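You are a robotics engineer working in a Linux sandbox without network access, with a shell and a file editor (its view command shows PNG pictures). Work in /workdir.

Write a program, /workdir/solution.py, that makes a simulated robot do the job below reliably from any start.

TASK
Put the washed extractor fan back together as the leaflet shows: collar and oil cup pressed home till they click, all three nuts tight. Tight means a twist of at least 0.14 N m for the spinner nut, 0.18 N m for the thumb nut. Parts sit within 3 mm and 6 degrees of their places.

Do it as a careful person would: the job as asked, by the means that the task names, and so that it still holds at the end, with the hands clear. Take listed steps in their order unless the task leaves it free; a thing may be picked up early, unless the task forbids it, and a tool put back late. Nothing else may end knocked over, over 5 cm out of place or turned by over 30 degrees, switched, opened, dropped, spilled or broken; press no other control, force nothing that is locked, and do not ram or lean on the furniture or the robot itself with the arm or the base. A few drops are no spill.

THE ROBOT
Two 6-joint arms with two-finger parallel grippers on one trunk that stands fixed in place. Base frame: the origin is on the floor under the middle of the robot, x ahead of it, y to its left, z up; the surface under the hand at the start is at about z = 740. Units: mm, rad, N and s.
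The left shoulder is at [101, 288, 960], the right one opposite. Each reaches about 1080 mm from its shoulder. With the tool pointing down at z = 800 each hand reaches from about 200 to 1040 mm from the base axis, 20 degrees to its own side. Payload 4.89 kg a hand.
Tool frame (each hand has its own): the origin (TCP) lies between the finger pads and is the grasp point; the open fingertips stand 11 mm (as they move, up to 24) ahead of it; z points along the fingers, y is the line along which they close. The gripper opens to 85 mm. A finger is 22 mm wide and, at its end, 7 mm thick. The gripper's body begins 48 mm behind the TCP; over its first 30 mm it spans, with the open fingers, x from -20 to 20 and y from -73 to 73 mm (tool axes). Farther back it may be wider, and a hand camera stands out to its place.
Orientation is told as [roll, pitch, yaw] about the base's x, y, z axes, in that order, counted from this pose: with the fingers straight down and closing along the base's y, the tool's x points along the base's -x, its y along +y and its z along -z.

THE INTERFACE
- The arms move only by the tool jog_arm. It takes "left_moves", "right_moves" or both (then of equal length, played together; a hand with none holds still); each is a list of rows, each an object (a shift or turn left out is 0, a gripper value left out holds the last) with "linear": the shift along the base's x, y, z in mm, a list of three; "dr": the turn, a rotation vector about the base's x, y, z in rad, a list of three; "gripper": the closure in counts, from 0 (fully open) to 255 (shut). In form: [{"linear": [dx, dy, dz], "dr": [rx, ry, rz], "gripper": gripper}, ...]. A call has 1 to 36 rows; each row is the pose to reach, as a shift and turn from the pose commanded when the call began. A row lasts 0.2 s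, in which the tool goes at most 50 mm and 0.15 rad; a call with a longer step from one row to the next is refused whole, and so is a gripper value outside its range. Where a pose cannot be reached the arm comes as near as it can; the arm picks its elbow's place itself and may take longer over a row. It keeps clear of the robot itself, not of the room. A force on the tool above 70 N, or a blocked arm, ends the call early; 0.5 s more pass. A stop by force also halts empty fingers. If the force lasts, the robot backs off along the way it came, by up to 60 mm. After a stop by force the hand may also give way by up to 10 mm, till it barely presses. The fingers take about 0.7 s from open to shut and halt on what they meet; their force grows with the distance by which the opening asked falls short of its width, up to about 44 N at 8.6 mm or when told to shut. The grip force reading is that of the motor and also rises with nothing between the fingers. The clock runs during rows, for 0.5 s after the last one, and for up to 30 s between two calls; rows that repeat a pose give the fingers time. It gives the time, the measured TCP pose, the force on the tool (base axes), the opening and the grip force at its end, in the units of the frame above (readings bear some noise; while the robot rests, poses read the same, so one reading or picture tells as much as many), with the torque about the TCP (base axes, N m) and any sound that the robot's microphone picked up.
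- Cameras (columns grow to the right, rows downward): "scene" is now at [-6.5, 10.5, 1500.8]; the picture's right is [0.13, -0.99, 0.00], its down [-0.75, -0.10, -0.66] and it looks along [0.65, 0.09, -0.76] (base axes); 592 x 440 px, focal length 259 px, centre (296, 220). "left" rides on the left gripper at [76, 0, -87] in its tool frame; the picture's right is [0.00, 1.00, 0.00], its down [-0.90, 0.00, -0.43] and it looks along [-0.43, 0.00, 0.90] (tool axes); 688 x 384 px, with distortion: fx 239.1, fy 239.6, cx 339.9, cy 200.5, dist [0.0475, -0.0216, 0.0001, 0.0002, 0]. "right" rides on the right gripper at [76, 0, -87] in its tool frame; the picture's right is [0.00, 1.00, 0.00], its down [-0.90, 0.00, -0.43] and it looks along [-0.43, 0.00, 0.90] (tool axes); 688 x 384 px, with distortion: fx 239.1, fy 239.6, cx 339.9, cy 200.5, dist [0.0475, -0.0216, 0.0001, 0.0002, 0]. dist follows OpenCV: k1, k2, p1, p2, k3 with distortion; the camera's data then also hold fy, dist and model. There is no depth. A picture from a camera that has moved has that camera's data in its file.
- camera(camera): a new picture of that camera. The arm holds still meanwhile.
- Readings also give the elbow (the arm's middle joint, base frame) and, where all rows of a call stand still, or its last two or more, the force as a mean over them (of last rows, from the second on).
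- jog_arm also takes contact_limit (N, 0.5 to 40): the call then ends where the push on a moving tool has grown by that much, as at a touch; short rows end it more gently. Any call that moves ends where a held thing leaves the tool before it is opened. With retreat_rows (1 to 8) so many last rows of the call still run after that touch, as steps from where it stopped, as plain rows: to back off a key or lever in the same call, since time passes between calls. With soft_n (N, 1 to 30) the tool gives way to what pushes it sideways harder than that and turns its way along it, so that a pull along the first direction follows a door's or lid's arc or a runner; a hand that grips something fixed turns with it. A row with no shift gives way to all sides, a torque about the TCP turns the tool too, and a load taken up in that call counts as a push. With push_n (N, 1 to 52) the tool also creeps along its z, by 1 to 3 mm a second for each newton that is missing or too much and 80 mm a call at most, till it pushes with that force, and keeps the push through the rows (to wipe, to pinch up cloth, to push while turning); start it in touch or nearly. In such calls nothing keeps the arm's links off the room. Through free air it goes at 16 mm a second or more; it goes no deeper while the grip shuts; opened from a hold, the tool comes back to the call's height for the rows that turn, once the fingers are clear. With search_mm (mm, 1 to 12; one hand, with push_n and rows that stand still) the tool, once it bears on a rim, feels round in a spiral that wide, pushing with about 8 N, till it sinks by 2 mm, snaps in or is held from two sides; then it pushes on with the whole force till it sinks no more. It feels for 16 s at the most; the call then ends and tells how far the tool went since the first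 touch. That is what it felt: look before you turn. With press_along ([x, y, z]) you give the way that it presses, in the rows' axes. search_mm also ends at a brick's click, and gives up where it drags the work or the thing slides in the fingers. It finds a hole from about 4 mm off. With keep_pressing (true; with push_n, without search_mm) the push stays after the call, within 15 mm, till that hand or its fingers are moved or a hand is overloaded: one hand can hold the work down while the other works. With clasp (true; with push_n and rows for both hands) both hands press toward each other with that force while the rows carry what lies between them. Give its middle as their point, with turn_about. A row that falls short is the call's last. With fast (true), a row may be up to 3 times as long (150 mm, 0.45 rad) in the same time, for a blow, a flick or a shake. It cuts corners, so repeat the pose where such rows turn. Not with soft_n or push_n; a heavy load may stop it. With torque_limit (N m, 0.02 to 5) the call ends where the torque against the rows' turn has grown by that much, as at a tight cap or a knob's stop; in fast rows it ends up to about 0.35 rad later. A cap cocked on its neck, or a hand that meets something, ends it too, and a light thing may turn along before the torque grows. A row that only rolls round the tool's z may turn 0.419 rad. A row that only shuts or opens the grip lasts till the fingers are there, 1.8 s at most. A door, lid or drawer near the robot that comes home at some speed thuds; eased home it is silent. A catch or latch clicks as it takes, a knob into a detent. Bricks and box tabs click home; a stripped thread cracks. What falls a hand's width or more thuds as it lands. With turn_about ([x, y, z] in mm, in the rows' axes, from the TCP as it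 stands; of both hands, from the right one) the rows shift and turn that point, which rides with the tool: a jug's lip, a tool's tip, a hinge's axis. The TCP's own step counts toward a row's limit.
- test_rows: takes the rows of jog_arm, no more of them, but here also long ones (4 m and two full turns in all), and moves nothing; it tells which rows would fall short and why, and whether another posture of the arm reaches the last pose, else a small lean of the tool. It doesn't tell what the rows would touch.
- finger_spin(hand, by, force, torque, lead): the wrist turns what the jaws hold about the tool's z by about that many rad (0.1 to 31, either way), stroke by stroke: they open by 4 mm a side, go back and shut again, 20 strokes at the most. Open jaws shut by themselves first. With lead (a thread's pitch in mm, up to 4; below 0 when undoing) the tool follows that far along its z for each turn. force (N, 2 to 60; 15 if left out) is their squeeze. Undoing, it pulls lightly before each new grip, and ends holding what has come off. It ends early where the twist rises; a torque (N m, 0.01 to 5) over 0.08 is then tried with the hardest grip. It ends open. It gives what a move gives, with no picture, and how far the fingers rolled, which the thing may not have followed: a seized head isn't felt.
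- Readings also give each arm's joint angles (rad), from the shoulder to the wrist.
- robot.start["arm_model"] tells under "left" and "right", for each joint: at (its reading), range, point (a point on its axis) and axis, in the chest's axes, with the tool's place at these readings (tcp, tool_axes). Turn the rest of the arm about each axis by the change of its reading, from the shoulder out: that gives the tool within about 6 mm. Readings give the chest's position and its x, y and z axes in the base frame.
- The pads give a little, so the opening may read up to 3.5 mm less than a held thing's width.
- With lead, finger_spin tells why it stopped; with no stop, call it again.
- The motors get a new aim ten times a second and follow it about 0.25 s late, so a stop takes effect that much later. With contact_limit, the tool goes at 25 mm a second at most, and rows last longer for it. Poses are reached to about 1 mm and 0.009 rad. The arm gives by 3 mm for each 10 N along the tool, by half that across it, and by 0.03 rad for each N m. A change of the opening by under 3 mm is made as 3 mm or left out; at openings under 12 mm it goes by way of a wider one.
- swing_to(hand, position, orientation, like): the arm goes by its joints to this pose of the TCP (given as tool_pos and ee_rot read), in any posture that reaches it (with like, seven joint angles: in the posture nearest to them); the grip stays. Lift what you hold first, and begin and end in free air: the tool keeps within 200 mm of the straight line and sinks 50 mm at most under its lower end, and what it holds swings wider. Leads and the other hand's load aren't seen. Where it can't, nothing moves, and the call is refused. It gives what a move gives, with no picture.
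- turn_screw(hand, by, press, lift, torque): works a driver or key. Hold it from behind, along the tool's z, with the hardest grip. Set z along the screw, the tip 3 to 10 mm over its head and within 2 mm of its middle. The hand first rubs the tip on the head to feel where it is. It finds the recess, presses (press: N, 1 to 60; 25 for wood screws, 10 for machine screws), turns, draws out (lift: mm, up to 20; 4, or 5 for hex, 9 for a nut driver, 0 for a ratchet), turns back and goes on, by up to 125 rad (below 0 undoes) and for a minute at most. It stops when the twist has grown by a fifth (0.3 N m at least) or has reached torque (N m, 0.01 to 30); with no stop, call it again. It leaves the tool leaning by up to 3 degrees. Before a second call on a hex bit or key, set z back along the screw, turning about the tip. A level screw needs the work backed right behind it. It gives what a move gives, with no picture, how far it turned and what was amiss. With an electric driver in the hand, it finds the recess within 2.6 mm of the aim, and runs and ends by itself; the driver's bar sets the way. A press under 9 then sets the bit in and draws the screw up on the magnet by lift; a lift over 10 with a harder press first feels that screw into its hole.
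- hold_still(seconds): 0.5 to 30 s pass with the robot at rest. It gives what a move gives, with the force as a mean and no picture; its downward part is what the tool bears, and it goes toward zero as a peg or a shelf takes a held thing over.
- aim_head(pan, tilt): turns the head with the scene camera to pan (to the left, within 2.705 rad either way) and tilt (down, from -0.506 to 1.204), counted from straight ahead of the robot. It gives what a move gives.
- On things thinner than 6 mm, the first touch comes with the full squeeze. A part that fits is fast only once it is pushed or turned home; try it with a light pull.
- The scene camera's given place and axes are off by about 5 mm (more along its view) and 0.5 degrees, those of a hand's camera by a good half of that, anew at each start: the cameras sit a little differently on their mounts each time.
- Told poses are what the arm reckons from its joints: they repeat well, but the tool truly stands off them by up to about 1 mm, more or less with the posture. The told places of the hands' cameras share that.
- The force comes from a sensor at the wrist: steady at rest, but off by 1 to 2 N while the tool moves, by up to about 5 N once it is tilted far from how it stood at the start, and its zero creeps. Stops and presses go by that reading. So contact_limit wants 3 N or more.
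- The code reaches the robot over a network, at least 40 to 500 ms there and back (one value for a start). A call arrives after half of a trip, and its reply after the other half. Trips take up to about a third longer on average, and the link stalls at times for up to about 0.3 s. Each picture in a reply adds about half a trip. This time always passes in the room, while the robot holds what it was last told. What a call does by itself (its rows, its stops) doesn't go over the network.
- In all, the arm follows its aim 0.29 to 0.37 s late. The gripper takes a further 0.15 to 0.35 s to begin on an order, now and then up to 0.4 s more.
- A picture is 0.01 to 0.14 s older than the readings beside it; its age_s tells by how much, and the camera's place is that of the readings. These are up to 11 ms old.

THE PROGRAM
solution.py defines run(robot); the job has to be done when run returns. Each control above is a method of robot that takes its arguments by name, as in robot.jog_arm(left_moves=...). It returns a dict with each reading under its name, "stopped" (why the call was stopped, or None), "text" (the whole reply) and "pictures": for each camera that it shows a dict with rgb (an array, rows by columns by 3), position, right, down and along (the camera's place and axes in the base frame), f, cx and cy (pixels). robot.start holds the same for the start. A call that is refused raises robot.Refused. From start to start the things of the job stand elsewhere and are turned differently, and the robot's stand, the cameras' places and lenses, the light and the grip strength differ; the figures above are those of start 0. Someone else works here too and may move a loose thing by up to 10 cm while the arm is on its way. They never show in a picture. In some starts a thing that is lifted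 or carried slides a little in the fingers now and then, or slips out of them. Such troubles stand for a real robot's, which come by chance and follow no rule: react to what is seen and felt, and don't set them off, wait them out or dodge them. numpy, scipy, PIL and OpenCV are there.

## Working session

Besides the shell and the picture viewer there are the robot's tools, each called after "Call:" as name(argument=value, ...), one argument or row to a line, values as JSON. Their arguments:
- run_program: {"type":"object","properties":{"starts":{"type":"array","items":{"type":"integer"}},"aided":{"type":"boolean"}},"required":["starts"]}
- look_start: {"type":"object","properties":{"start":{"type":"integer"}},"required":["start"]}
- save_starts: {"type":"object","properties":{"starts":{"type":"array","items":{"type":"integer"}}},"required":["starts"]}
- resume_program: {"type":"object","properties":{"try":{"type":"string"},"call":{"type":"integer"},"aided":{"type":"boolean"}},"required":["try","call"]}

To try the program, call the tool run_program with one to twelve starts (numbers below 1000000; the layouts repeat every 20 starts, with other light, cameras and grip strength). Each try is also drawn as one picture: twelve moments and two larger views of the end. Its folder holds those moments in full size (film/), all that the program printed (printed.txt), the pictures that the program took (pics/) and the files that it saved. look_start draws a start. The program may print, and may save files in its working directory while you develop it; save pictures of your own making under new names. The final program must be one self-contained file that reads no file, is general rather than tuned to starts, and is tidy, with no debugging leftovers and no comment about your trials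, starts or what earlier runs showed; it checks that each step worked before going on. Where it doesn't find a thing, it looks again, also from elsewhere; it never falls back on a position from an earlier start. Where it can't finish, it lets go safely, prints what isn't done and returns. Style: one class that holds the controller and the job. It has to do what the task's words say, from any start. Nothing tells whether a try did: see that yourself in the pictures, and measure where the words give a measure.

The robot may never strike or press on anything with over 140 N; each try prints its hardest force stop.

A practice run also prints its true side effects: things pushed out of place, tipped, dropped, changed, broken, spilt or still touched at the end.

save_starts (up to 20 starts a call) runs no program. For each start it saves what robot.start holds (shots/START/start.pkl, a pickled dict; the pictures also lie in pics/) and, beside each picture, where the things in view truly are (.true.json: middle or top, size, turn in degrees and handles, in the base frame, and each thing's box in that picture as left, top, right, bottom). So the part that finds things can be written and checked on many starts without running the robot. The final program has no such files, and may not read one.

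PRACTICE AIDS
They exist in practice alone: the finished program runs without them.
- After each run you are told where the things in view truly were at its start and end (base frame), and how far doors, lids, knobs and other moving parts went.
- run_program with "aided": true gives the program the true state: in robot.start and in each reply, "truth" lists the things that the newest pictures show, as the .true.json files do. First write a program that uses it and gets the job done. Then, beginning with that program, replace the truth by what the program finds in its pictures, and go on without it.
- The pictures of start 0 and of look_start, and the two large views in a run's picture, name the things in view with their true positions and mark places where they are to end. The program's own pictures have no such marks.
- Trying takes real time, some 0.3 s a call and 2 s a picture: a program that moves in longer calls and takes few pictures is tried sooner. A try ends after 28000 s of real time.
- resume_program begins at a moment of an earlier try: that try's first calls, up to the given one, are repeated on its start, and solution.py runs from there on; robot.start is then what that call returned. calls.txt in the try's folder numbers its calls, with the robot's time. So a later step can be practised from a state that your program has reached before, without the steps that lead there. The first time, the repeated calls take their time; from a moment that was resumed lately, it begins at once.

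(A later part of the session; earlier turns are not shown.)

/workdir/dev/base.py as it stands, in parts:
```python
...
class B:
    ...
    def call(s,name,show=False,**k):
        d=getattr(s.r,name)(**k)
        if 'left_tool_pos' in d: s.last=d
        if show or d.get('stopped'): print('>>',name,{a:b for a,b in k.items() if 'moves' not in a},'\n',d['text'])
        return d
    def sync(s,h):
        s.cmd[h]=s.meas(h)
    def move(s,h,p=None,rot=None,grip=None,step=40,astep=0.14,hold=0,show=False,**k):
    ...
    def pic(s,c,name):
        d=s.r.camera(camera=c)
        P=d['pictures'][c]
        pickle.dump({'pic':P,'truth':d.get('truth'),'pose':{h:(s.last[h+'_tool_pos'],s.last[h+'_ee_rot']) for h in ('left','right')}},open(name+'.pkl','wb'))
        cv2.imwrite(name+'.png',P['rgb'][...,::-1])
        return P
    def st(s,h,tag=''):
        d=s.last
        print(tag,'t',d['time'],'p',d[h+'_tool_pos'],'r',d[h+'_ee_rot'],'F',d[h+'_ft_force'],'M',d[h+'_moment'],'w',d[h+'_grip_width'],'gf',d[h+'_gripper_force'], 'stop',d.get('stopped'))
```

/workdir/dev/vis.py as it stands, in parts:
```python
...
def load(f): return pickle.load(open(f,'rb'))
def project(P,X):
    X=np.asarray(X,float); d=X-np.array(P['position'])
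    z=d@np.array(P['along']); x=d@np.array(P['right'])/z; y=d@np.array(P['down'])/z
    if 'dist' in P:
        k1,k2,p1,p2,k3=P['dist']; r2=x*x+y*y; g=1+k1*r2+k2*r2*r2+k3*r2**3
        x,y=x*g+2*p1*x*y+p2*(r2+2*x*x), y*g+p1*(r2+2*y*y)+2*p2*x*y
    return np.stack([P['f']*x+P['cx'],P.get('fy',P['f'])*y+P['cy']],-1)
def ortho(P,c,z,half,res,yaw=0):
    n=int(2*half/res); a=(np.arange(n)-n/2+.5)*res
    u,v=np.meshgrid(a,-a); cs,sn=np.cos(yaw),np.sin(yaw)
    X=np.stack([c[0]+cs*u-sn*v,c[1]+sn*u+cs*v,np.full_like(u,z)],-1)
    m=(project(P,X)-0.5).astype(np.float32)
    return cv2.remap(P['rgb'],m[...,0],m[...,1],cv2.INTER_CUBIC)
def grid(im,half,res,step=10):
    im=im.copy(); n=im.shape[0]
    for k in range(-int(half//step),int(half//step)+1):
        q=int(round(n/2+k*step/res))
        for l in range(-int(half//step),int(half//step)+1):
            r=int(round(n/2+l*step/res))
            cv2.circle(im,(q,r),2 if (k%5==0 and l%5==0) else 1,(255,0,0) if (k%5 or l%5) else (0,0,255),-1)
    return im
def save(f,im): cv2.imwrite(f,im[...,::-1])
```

View /tmp/a.png

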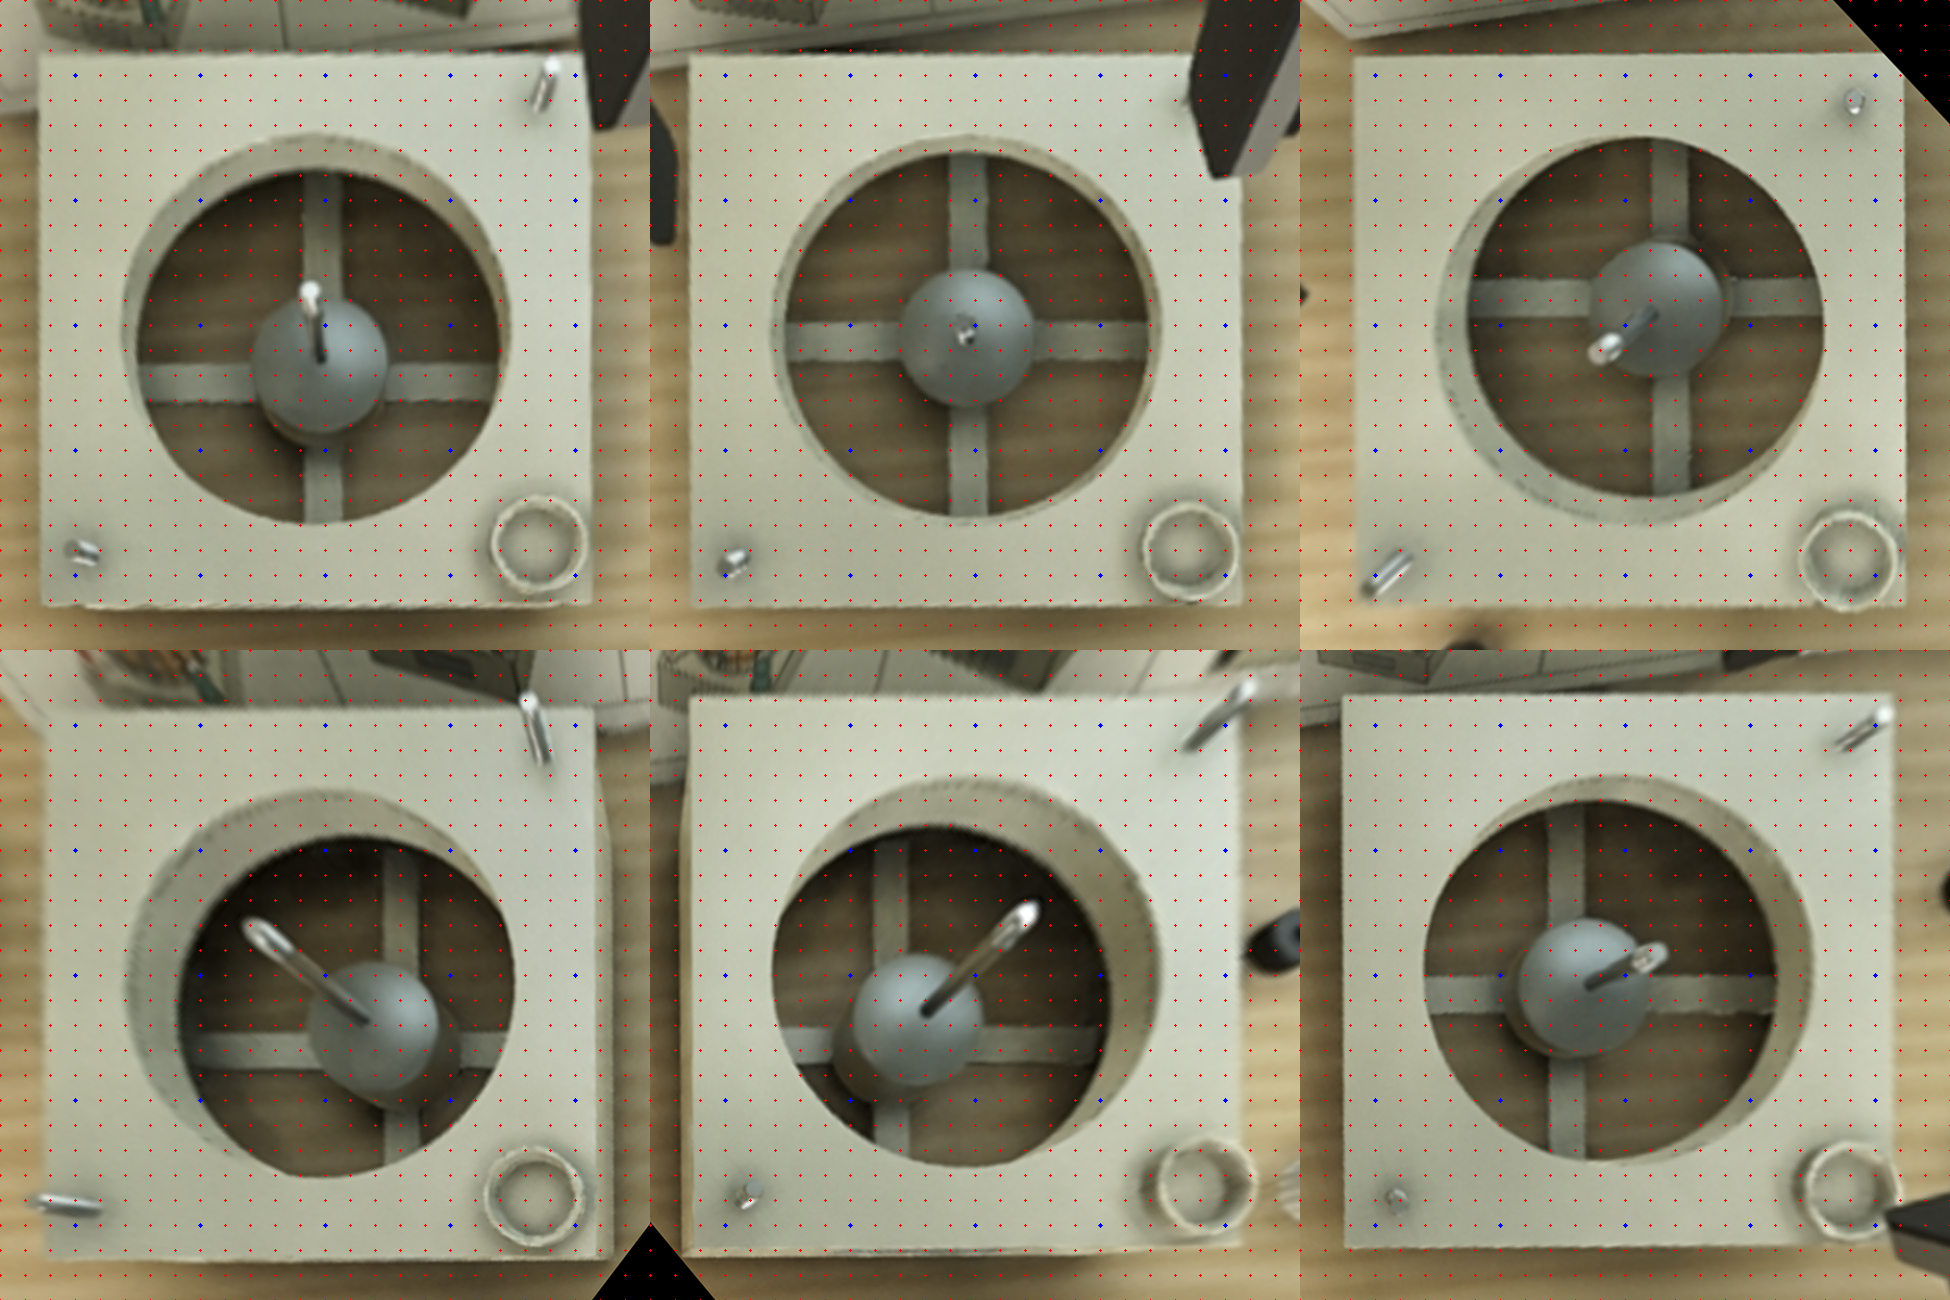

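```bash
cd /workdir/dev; cat > fit0.py <<'EOF'
from vis import *
from scipy.spatial.transform import Rotation as Rot
from scipy.optimize import least_squares
from scipy.ndimage import map_coordinates, gaussian_filter1d
def corr(P,m):
    A=np.array([P['right'],P['down'],P['along']]).T
    U,_,V=np.linalg.svd(A);A=U@V
    Q=dict(P); Q['position']=np.array(P['position'])+A@m[:3]
    A2=A@Rot.from_rotvec(m[3:]*0.005).as_matrix()
    Q['right'],Q['down'],Q['along']=A2.T
    return Q
def circle(c,z,r,n=60,a0=0,a1=2*np.pi):
    a=a0+(np.arange(n)+.5)/n*(a1-a0)
    X=np.stack([c[0]+r*np.cos(a),c[1]+r*np.sin(a),np.full(n,z,float)],1); T=np.stack([-np.sin(a),np.cos(a),0*a],1)
    return X,T
def line(a,b,n):
    a,b=np.array(a,float),np.array(b,float);t=(np.arange(n)+.5)[:,None]/n
    return a+(b-a)*t,np.tile((b-a)/np.linalg.norm(b-a),(n,1))
def search(P,X,T,rng):
    u=project(P,X);t=project(P,X+T*.5)-u;t/=np.linalg.norm(t,axis=1)[:,None];n=np.stack([t[:,1],-t[:,0]],1)
    s=np.arange(-rng-2,rng+2.01,.25)
    prof=0
    for k in (-1,0,1):
        q=(u[:,None]+n[:,None]*s[None,:,None]+k*t[:,None]-.5).astype(np.float32)
        prof=prof+cv2.remap(P['rgb'].astype(np.float32),q[...,0],q[...,1],cv2.INTER_LINEAR)/3
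    g=np.linalg.norm(gaussian_filter1d(prof,2.4,axis=1,order=1),axis=2)*4
    gg=g[:,8:-8];i=gg.argmax(1)+8;r=np.arange(len(u))
    a,b,c=g[r,i-1],g[r,i],g[r,i+1]
    ok=(b>=a)&(b>=c)&(b>4)&(u[:,0]>5)&(u[:,0]<683)&(u[:,1]>5)&(u[:,1]<379)&(prof.sum(2).min(1)>0)
    d=s[i]+.25*.5*(a-c)/np.minimum(a-2*b+c,-1e-6)
    return u+n*d[:,None],n,ok
def fit(views,model,x0,rngs=(6,3,2,1.5,1.5),prior=None,m0=np.zeros(6),mw=0.3):
    x=np.r_[m0,x0].astype(float)
    for rng in rngs:
        obs=[]
        for P in views:
            Q=corr(P,x[:6]);obs.append(search(Q,*model(x[6:],Q),rng))
        def res(x):
            o=[]
            for P,(u,n,ok) in zip(views,obs):
                Q=corr(P,x[:6]);o.append(((project(Q,model(x[6:],Q)[0])-u)*n).sum(1)[ok])
            o.append((x[:6]-m0)*mw)
            return np.concatenate(o)
        r=least_squares(res,x,loss='cauchy',f_scale=max(.25,rng/6),x_scale='jac');x=r.x
        print(rng,len(r.fun),np.median(np.abs(r.fun)).round(3),x.round(2))
    return x,obs
def cat(L): return np.vstack([a for a,b in L]),np.vstack([b for a,b in L])
def draw(P,X,k=3,box=None):
    im=cv2.resize(P['rgb'],None,fx=k,fy=k,interpolation=cv2.INTER_CUBIC)
    for u in project(P,X): cv2.circle(im,(int((u[0]*k-.5)*16),int((u[1]*k-.5)*16)),14,(255,0,0),-1,cv2.LINE_AA,4)
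    if box is not None:
        u=project(P,box[0])*k;h=int(box[1]*k);im=np.pad(im,((h,h),(h,h),(0,0)))[int(u[1]):int(u[1])+2*h,int(u[0]):int(u[0])+2*h]
    return im[::-1,::-1]
EOF
cat > m1.py <<'EOF'
from fit0 import *
V=[load(f'../runs/003_start0/f{i}.pkl')['pic'] for i in range(9)]
def model(x,P):
    cx,cy,yaw,z,h,r,z2=x
    L=[]
    for k in range(4):
        R=Rot.from_euler('z',k*np.pi/2).as_matrix();L.append(line(R@[h,-100,z],R@[h,100,z],30))
    L.append(circle((0,0),z,r,80))
    X,T=cat(L);R=Rot.from_euler('z',np.radians(yaw)).as_matrix()
    return X@R.T+[cx,cy,0],T@R.T
x,obs=fit(V,model,[647,122,-97,800,110,77.5,0])
pickle.dump(x,open('m1.pkl','wb'))
for P,(u,n,ok) in zip(V,obs):
    Q=corr(P,x[:6]); X=model(x[6:],Q)[0]; r=((project(Q,X)-u)*n).sum(1)
    print([np.round(np.median(r[a:b][ok[a:b]]),2) if ok[a:b].any() else None for a,b in ((0,30),(30,60),(60,90),(90,120),(120,140),(140,160),(160,180),(180,200))])
ims=[]
for z,c,half in ((775,(0,0),40),(829,(0,0),15),(808,(87,-87),25),(820,(-90,-90),15),(820,(90,90),15)):
    a=np.radians(x[8]);cc=x[6:8]+np.array([[np.cos(a),-np.sin(a)],[np.sin(a),np.cos(a)]])@c
    ims.append(np.hstack([grid(ortho(corr(V[i],x[:6]),cc,z,half,half/140,a),half,half/140,5) for i in (0,1,2,3,4,6,7)]))
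save('/tmp/a.png',np.vstack(ims))
EOF
python3 m1.py
```

```text
6 1742 0.197 [-1.7700e+00  9.3000e-01  1.4000e-01 -2.1000e-01 -6.3000e-01 -5.7000e-01
  6.4641e+02  1.2297e+02 -9.6670e+01  8.0097e+02  1.1011e+02  7.7670e+01
  0.0000e+00]
3 1714 0.155 [-1.9500e+00  5.2000e-01 -1.3000e-01 -4.9000e-01 -5.7000e-01 -5.8000e-01
  6.4647e+02  1.2298e+02 -9.6650e+01  8.0098e+02  1.1020e+02  7.8000e+01
  0.0000e+00]
2 1730 0.149 [-1.9500e+00  4.8000e-01 -1.2000e-01 -5.3000e-01 -5.7000e-01 -5.7000e-01
  6.4647e+02  1.2298e+02 -9.6650e+01  8.0104e+02  1.1017e+02  7.8010e+01
  0.0000e+00]
1.5 1721 0.147 [-1.9200e+00  5.1000e-01 -1.8000e-01 -5.4000e-01 -5.9000e-01 -6.0000e-01
  6.4647e+02  1.2298e+02 -9.6650e+01  8.0108e+02  1.1017e+02  7.8030e+01
  0.0000e+00]
1.5 1721 0.147 [-1.9300e+00  5.0000e-01 -1.7000e-01 -5.4000e-01 -5.8000e-01 -6.0000e-01
  6.4648e+02  1.2298e+02 -9.6640e+01  8.0109e+02  1.1017e+02  7.8030e+01
  0.0000e+00]
[np.float64(-0.19), np.float64(0.18), np.float64(0.03), np.float64(1.19), np.float64(0.16), np.float64(0.15), np.float64(-0.25), np.float64(-0.32)]
[np.float64(-0.19), np.float64(-0.05), np.float64(-0.11), np.float64(-0.02), np.float64(0.19), np.float64(0.05), np.float64(0.2), np.float64(0.08)]
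[np.float64(0.12), np.float64(0.25), np.float64(0.02), np.float64(-0.23), np.float64(0.04), np.float64(0.17), np.float64(-0.03), np.float64(-0.19)]
[np.float64(0.16), np.float64(-0.01), np.float64(-0.16), np.float64(0.16), np.float64(-0.06), np.float64(-0.11), np.float64(-0.1), np.float64(0.13)]
[np.float64(-0.08), np.float64(-0.0), np.float64(0.07), np.float64(1.24), np.float64(-0.01), np.float64(-0.19), np.float64(0.01), np.float64(-0.02)]
[np.float64(-0.14), np.float64(0.17), np.float64(-0.05), np.float64(0.06), np.float64(0.07), np.float64(-0.09), np.float64(-0.07), np.float64(-0.09)]
[np.float64(-0.14), np.float64(0.02), np.float64(-0.16), np.float64(0.28), np.float64(-0.08), np.float64(0.16), np.float64(0.14), np.float64(-0.19)]
[np.float64(-0.19), np.float64(-0.07), np.float64(-0.07), np.float64(0.18), np.float64(-0.03), np.float64(-0.07), np.float64(0.03), np.float64(0.07)]
[np.float64(-0.1), np.float64(0.01), np.float64(-0.01), np.float64(0.09), np.float64(0.15), np.float64(-0.03), np.float64(0.08), np.float64(-0.02)]
```

View /tmp/a.png

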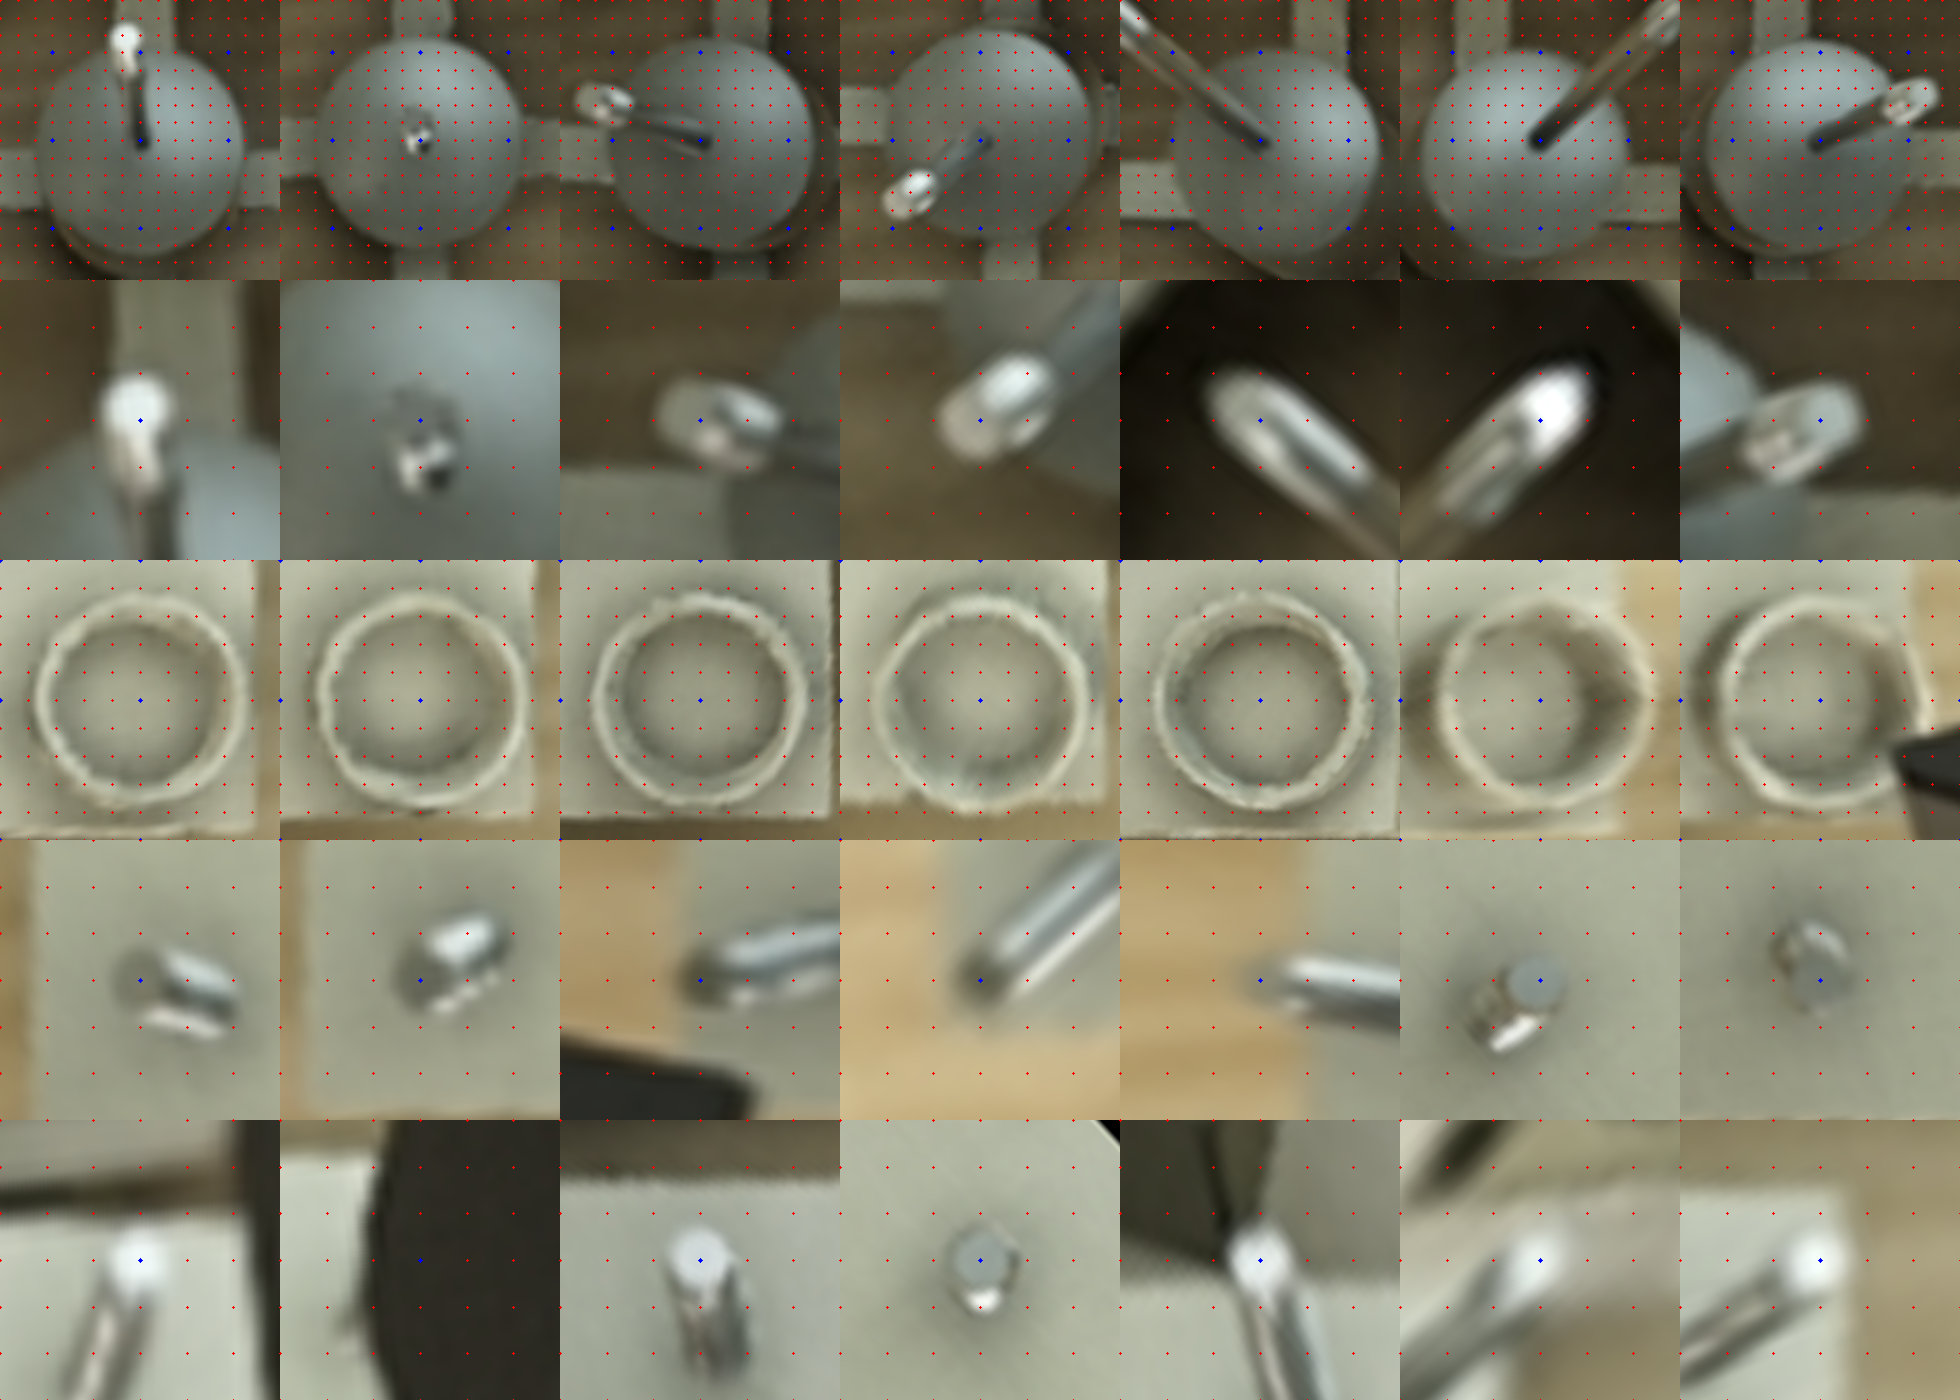

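```bash
cd /workdir/dev; cat >> fit0.py <<'EOF'
np.set_printoptions(suppress=True,linewidth=200)
MOUNT=np.array([[0,1,0],[-.9026,0,-.4305],[-.4305,0,.9026]]).T
def viatcp(d,h):
    P=dict(d['pic']);A=np.array([P['right'],P['down'],P['along']]).T;R=A@MOUNT.T
    P['position']=np.array(d['pose'][h][0])+R@[76,0,-87.];return P
EOF
cat > m2.py <<'EOF'
from fit0 import *
V=[viatcp(load(f'../runs/003_start0/f{i}.pkl'),'right') for i in range(9)]
def model(x,P):
    cx,cy,yaw,z,h,r=x
    L=[]
    for k in range(4):
        R=Rot.from_euler('z',k*np.pi/2).as_matrix();L.append(line(R@[h,-100,z],R@[h,100,z],30))
    L.append(circle((0,0),z,r,80))
    X,T=cat(L);R=Rot.from_euler('z',np.radians(yaw)).as_matrix()
    return X@R.T+[cx,cy,0],T@R.T
x,obs=fit(V,model,[647,122,-97,800,110,77.5])
mr=x[:6]
G=[viatcp(load(f'../runs/003_start0/g{i}.pkl'),'left') for i in range(8)]
def gm(x,P):
    cx,cy,yaw,zk,rk,zl,d,rl,rh=x
    e=np.array([np.cos(np.radians(yaw)),np.sin(np.radians(yaw))]);c=np.array([cx,cy])
    return cat([circle(c,zk,rk,60),circle(c+d*e,zl,rl,20,np.radians(yaw)-1.8,np.radians(yaw)+1.8),circle(c-d*e,zl,rl,20,np.radians(yaw)+np.pi-1.8,np.radians(yaw)+np.pi+1.8),circle(c+d*e,zl,rh,16),circle(c-d*e,zl,rh,16)])
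x,obs=fit(G,gm,[757,420,152,808,21,744,127.3,12,4.5],rngs=(4,3,2,2,1.5))
ims=[]
for z,half in ((808,40),(744,145)):
    ims.append(np.hstack([grid(ortho(corr(G[i],x[:6]),x[6:8],z,half,half/240,np.radians(x[8])),half,half/240,10) for i in (0,1,3,5)]))
ims.append(np.hstack([draw(corr(G[i],x[:6]),gm(x[6:],0)[0],2,([757,420,770],120)) for i in (0,1,3,5)]))
save('/tmp/a.png',np.vstack(ims))
for n,c,z,r,rh in (('prop',(674,-232),772,19,4),('prop2',(674,-232),772,19,4),('collar',(673,-85),752,14,4.5),('spin',(546,-89),765,16,0),('cup',(434,109),770,15,13),('thumb',(480,244),760,13,4)):
    P=corr(viatcp(load(f'../runs/002_start0/{n}.pkl'),'right'),mr)
    print(n)
    fit([P],lambda x,P:cat([circle(x[:2],z,x[2])]+([circle(x[:2],z,x[3],20)] if rh else [])),[*c,r,rh],rngs=(3,1.5),mw=100)
EOF
python3 m2.py
```

```text
6 1741 0.226 [ -1.86   0.55   1.53   0.02  -0.57  -0.81 646.44 121.94 -96.6  800.59 109.55  77.3 ]
3 1721 0.184 [ -2.16  -0.07   2.03  -0.36  -0.44  -0.77 646.47 121.93 -96.58 800.54 109.36  77.41]
2 1710 0.176 [ -2.12  -0.24   2.6   -0.44  -0.47  -0.73 646.47 121.92 -96.59 800.55 109.11  77.28]
1.5 1691 0.171 [ -2.1   -0.32   3.09  -0.48  -0.49  -0.73 646.46 121.91 -96.6  800.55 108.91  77.15]
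1.5 1687 0.168 [ -2.1   -0.32   3.09  -0.48  -0.48  -0.74 646.46 121.91 -96.6  800.54 108.91  77.15]
4 928 0.313 [ -2.84  -1.2    7.11  -0.29  -0.44  -0.12 756.44 419.89 152.   805.76  21.38 745.38 124.95  12.12   3.5 ]
3 1031 0.156 [ -2.8   -1.22   5.69  -0.21  -0.66  -0.42 756.37 419.83 152.1  805.77  21.69 745.37 125.67  12.65   3.97]
2 1042 0.15 [ -2.86  -1.31   5.79  -0.27  -0.64  -0.5  756.39 419.82 152.13 805.68  21.67 745.33 125.65  12.64   3.96]
2 1042 0.151 [ -2.86  -1.32   5.79  -0.27  -0.64  -0.5  756.39 419.82 152.13 805.68  21.67 745.32 125.64  12.64   3.96]
1.5 1045 0.147 [ -2.89  -1.36   5.8   -0.3   -0.62  -0.53 756.41 419.81 152.14 805.64  21.65 745.3  125.65  12.64   3.96]
prop
3 79 0.134 [   0.     -0.      0.     -0.     -0.     -0.    672.34 -233.78   19.66    3.43]
1.5 86 0.091 [   0.     -0.      0.      0.      0.      0.    672.36 -233.76   19.73    3.72]
prop2
3 49 0.124 [  -0.     -0.      0.     -0.     -0.     -0.    672.09 -233.83   19.29    3.13]
1.5 81 0.251 [  -0.     -0.      0.     -0.     -0.     -0.    672.09 -233.83   19.29    3.64]
collar
3 84 0.234 [  0.     0.     0.    -0.    -0.    -0.   673.43 -84.7   13.71   5.03]
1.5 85 0.231 [ -0.     0.    -0.    -0.    -0.    -0.   673.45 -84.66  13.67   5.12]
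spin
3 35 0.149 [ -0.    -0.    -0.     0.     0.     0.   543.17 -89.5   15.7    0.  ]
1.5 62 0.178 [ -0.    -0.    -0.     0.    -0.    -0.   543.21 -89.48  15.99   0.  ]
cup
3 30 0.582 [ -0.    -0.    -0.     0.    -0.     0.   434.   109.    12.64  13.  ]
1.5 86 0.07 [  0.    -0.    -0.     0.     0.    -0.   434.   109.    12.64  12.61]
thumb
3 86 0.504 [  0.     0.    -0.    -0.    -0.    -0.   479.37 244.03  13.08   4.38]
1.5 81 0.475 [ -0.    -0.     0.    -0.     0.     0.   479.29 243.99  13.16   4.28]
```

View /tmp/a.png

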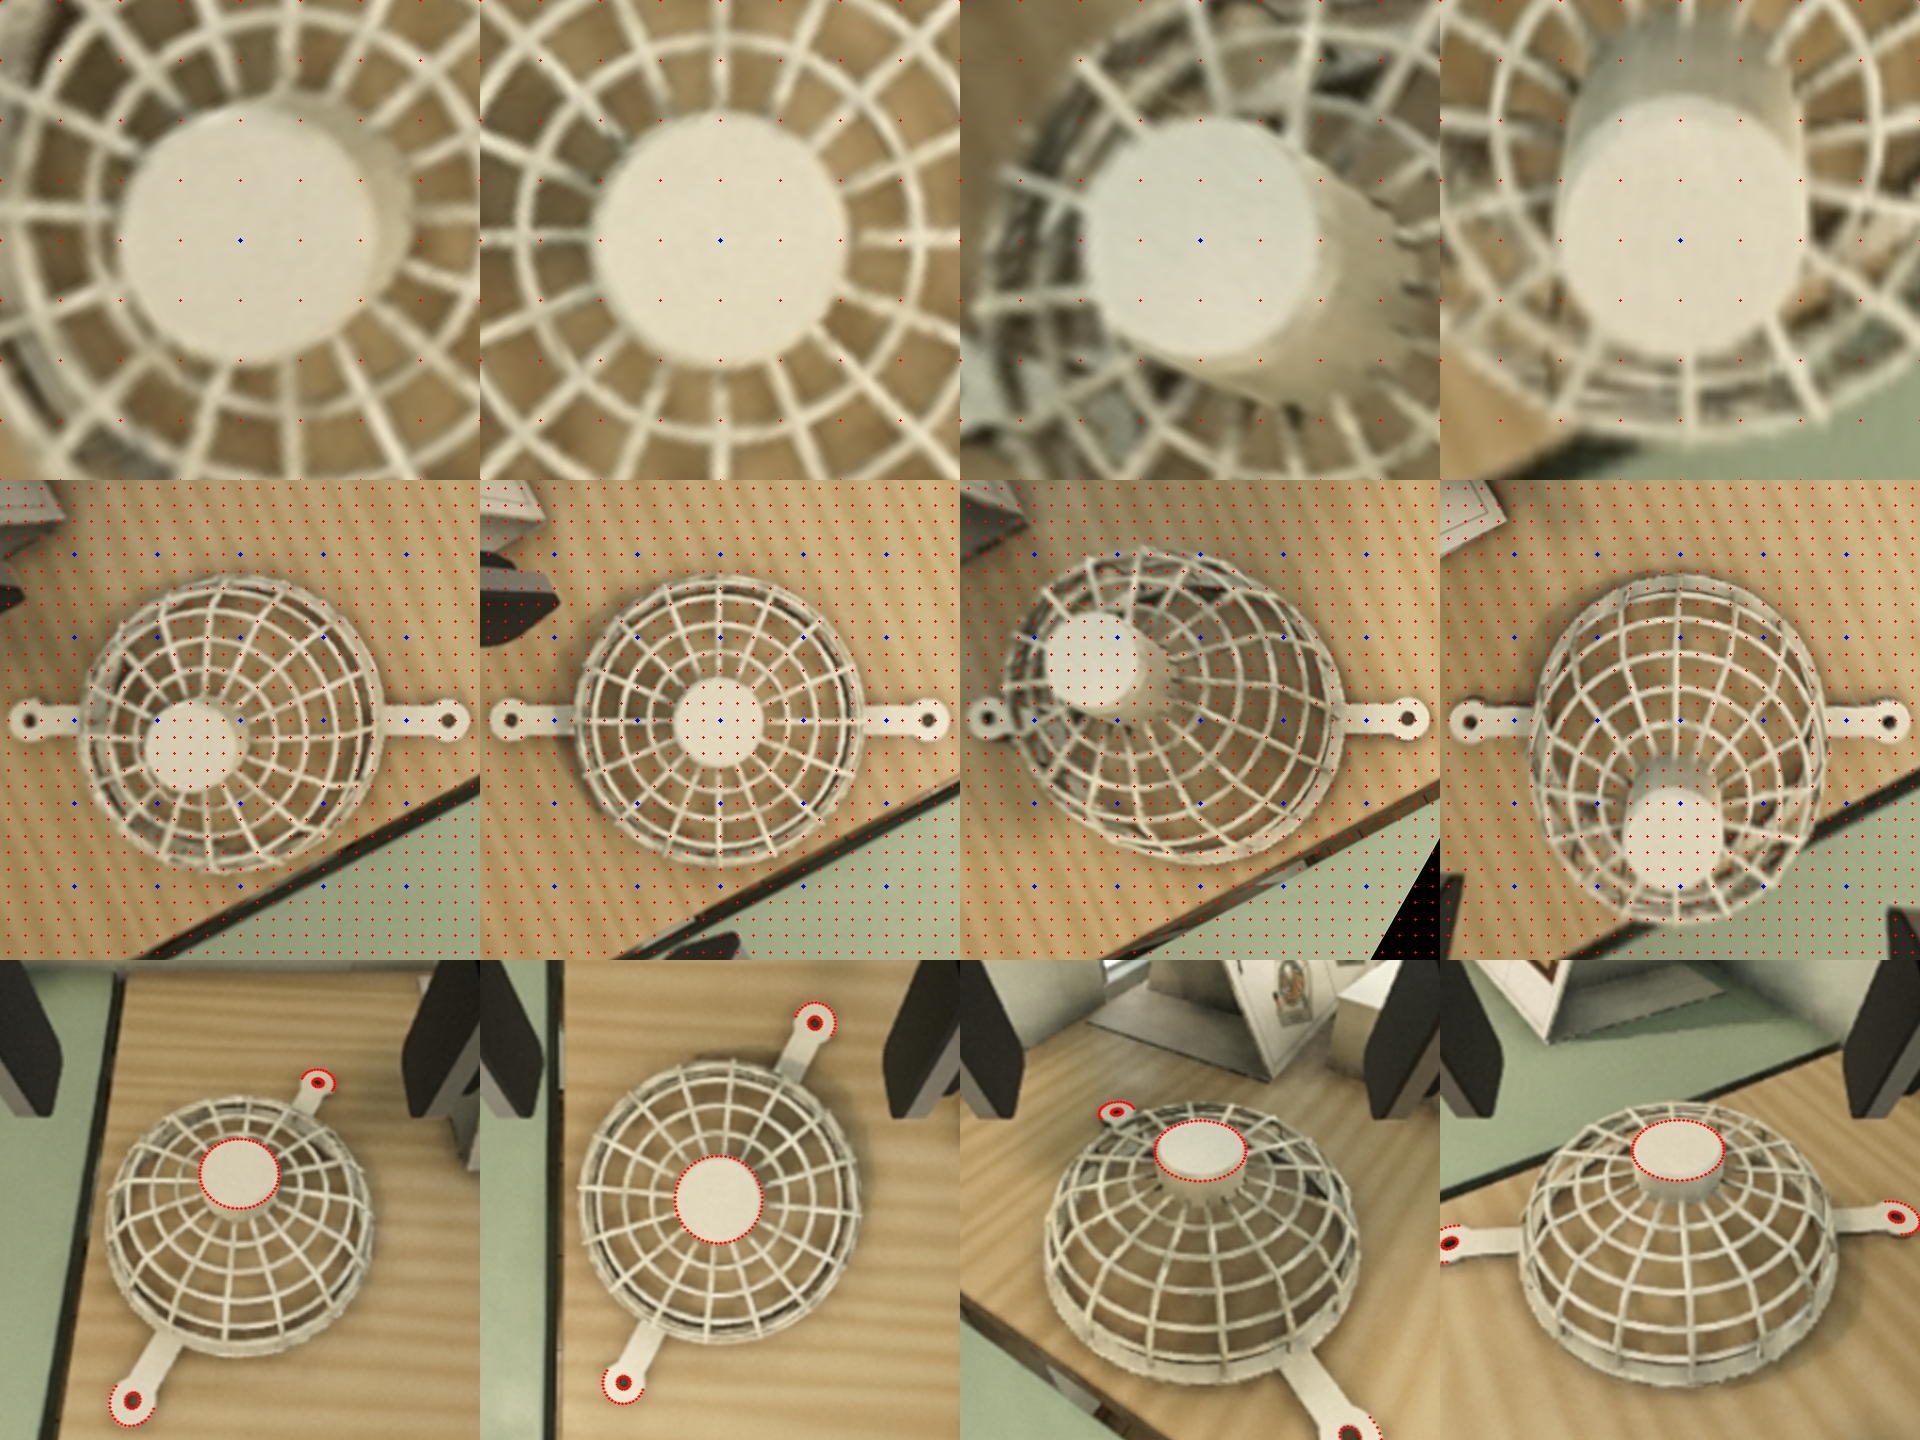

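```bash
cd /workdir; cat >> dev/base.py <<'EOF'
    def go(s,h,p,rot=None,grip=None,tol=0.25,**k):
        s.sync(h); tr=s.cmd[h][1] if rot is None else Rot.from_euler('xyz',rot)
        s.move(h,p,tr,grip,**k)
        for i in range(2):
            s.sync(h)
            if np.linalg.norm(s.cmd[h][0]-p)<tol: break
            s.move(h,p,tr,hold=1)
    def say(s,d,tag=''):
        keep=[l for l in d['text'].split('\n') if not any(l.startswith(w) for w in ('left_','right_','chest','head pan','time')) and 'joints allow' not in l]
        print('   ',tag,keep,{k:v for k,v in d.items() if k not in s.r.start and 'joints allow' not in k})
    def still(s,h,n,grip=None,**k):
        rows=[({'linear':[0,0,0]} if grip is None else {'gripper':grip}) for i in range(n)]
        d=s.call('jog_arm',**{h+'_moves':rows},**k); s.say(d,str(k)); s.st(h); s.sync(h); return d
    def tr(s,*names):
        for t in s.last.get('truth',[]):
            if t['name'] in names: print('      T',t['name'],t['centre'],t['yaw'],t['tilt'],t['foot_top_z'])
def ahead(w): return 11+57*(np.sqrt(1-(0.636-(85-w)/114)**2)-0.772)
def cnt(w): return int(round(255*(1-w/85)))
EOF
sed -i "s/if show or d.get('stopped'): print.*/if show or d.get('stopped'): s.say(d,name)/" dev/base.py
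cat > dev/e3.py <<'EOF'
def run(robot):
    b=B(robot)
    h='right'; C=[646.5,122.0]
    b.move('left',[500,550,1100])
    b.go(h,[673.3,-84.8,850],[0,0,0],grip=cnt(50)); b.st(h,'above')
    b.go(h,[673.3,-84.8,741.5+ahead(28)],[0,0,0]); b.st(h,'at')
    b.pic(h,'c0')
    b.still(h,1,255)
    b.pic(h,'c1')
    b.go(h,[673.3,-84.8,880],[0,0,0]); b.st(h,'lift');b.pic(h,'c2')
    b.go(h,[*C,880],[0,0,0]); b.go(h,[*C,858],[0,0,0]);b.st(h,'over');b.pic(h,'c3')
    d=b.move(h,[*C,790],step=3,contact_limit=4);b.say(d);b.st(h,'down');b.pic(h,'c4');b.tr('shaft collar','fan frame')
    for f in (6,10,15,20,30):
        b.still(h,8,push_n=f)
    b.pic(h,'c5');b.tr('shaft collar','fan frame')
    b.still(h,2,cnt(50))
    b.go(h,[*C,880],[0,0,0]);b.pic(h,'c6');b.tr('shaft collar','fan frame')
    P=[672.2,-233.8]
    b.go(h,[*P,880],[0,0,0],grip=0)
    b.go(h,[540,-233,830],[0,-0.6,0]);b.pic(h,'p0')
    b.go(h,[590,-233,790],[0,-0.7,0]);b.pic(h,'p1')
    b.go(h,[*P,880],[0,0,0],grip=cnt(55))
    b.go(h,[*P,800],[0,0,0])
    d=b.move(h,[*P,770],step=2,contact_limit=3);b.say(d);b.st(h,'down');b.pic(h,'p2');b.tr('fan propeller')
EOF
cat dev/base.py dev/e3.py > solution.py
```

```text
(no output)
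```

Call:
run_program(
  starts=[0],
  aided=true,
)

```text
start 0: the program ran to its end; ended at 69 s after 53 calls; force stops 0; side effects: fan propeller is still touched; picture: runs/004_start0/film.png
truly, at the start (base frame, mm): fan frame middle [647.0, 122.0, 785.0], turned -97.0 degrees; fan propeller middle [674.0, -232.0, 756.0], turned -38.0 degrees; fan guard middle [757.0, 420.0, 774.0], turned 107.0 degrees; shaft collar middle [673.0, -85.0, 746.0], turned 141.0 degrees; spinner nut middle [546.0, -89.0, 753.0], turned 32.0 degrees; oil cup middle [434.0, 109.0, 755.0], turned 35.0 degrees; thumb nut middle [480.0, 244.0, 750.0], turned 180.0 degrees; thumb nut middle [409.0, 314.0, 750.0], turned 56.0 degrees; brass nut middle [507.0, 610.0, 749.0], turned -90.0 degrees; brass nut middle [587.0, 610.0, 749.0], turned -90.0 degrees; leaflet middle [893.0, 54.0, 873.0], turned -89.0 degrees; cross bar middle [547.0, 680.0, 748.0], turned 0.0 degrees
truly, at the end (base frame, mm): fan frame middle [647.0, 122.0, 785.0], turned -97.0 degrees; fan propeller middle [673.0, -233.0, 756.0], turned -38.0 degrees; fan guard middle [757.0, 420.0, 774.0], turned 107.0 degrees; shaft collar middle [647.0, 122.0, 780.0], turned 137.0 degrees; spinner nut middle [546.0, -89.0, 753.0], turned 32.0 degrees; oil cup middle [434.0, 109.0, 755.0], turned 35.0 degrees; thumb nut middle [480.0, 244.0, 750.0], turned 180.0 degrees; thumb nut middle [409.0, 314.0, 750.0], turned 56.0 degrees; prawn dish middle [682.0, -390.0, 758.0], turned 70.0 degrees; lotus root dish middle [597.0, -390.0, 758.0], turned -170.0 degrees; chestnut dish middle [512.0, -390.0, 758.0], turned -50.0 degrees; pea dish middle [682.0, -475.0, 758.0], turned -10.0 degrees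; roe dish middle [597.0, -475.0, 758.0], turned -130.0 degrees; omelette dish middle [512.0, -475.0, 758.0], turned 110.0 degrees; kelp dish middle [682.0, -560.0, 758.0], turned 150.0 degrees; bean dish middle [597.0, -560.0, 758.0], turned -90.0 degrees
.0, 6.0] M [0.02, -0.03, 0.01] w 27.6 gf 44.1 stop None
    {'push_n': 10} [] {'left_mean force': [0.74, -0.42, 0.02], 'right_mean force': [4.11, 0.59, 2.5]}
 t 29.3 p [647.1, 121.8, 828.3] r [0.004, 0.003, -0.005] F [4.3, 0.5, 2.5] M [0.0, -0.04, -0.01] w 27.6 gf 43.7 stop None
    {'push_n': 15} [] {'left_mean force': [0.75, -0.42, 0.06], 'right_mean force': [4.57, 0.49, 2.18]}
 t 31.6 p [647.1, 121.8, 805.2] r [0.004, 0.003, -0.005] F [4.7, 0.9, 1.8] M [0.01, -0.06, 0.01] w 27.6 gf 43.5 stop None
    {'push_n': 20} [] {'left_mean force': [0.74, -0.46, 0.14], 'right_mean force': [1.67, -1.61, 15.45]}
 t 34.0 p [647.2, 122.0, 800.5] r [0.004, 0.001, -0.005] F [1.0, -2.3, 19.0] M [-0.04, 0.04, -0.01] w 27.6 gf 43.3 stop None
    {'push_n': 30} ['heard: snap'] {'left_mean force': [0.74, -0.44, 0.12], 'right_mean force': [-1.43, -3.95, 27.57], 'heard': 'snap'}
 t 36.3 p [647.2, 122.0, 798.6] r [0.004, 0.0, -0.004] F [-2.0, -4.4, 29.9] M [-0.15, 0.1, 0.04] w 27.2 gf 43.7 stop None
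      T fan frame [647.0, 122.0, 785.0] -97.0 0 [740.0, 829.0]
      T shaft collar [647.0, 122.0, 780.0] 138.0 0 [774.0, 786.0]
    {} [] {'left_mean force': [0.77, 0.0, 0.05], 'right_mean force': [0.15, 0.22, 0.39]}
 t 39.3 p [647.2, 122.0, 798.6] r [0.001, 0.0, -0.003] F [-0.2, 0.0, 0.1] M [-0.01, -0.04, -0.01] w 50.0 gf 0.1 stop None
      T fan frame [647.0, 122.0, 785.0] -97.0 0 [740.0, 829.0]
      T shaft collar [647.0, 122.0, 780.0] 137.0 0 [774.0, 786.0]
    jog_arm ["stopped in row 14 (right hand): the force on the tool changed by as much as was asked; the commanded pose now lies on the row's line, as far along as the tool got"] {'stopped in row 14 (right hand)': "the force on the tool changed by as much as was asked; the commanded pose now lies on the row's line, as far along as the tool got"}
     ["stopped in row 14 (right hand): the force on the tool changed by as much as was asked; the commanded pose now lies on the row's line, as far along as the tool got"] {'stopped in row 14 (right hand)': "the force on the tool changed by as much as was asked; the commanded pose now lies on the row's line, as far along as the tool got"}
down t 68.6 p [672.1, -233.8, 777.8] r [0.0, 0.0, -0.003] F [-0.1, 0.1, 0.9] M [-0.02, 0.0, -0.02] w 55.3 gf 0.3 stop stopped in row 14 (right hand): the force on the tool changed by as much as was asked; the commanded pose now lies on the row's line, as far along as the tool got
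      T fan propeller [673.0, -232.0, 756.0] -38.0 1 [738.0, 775.0]
```

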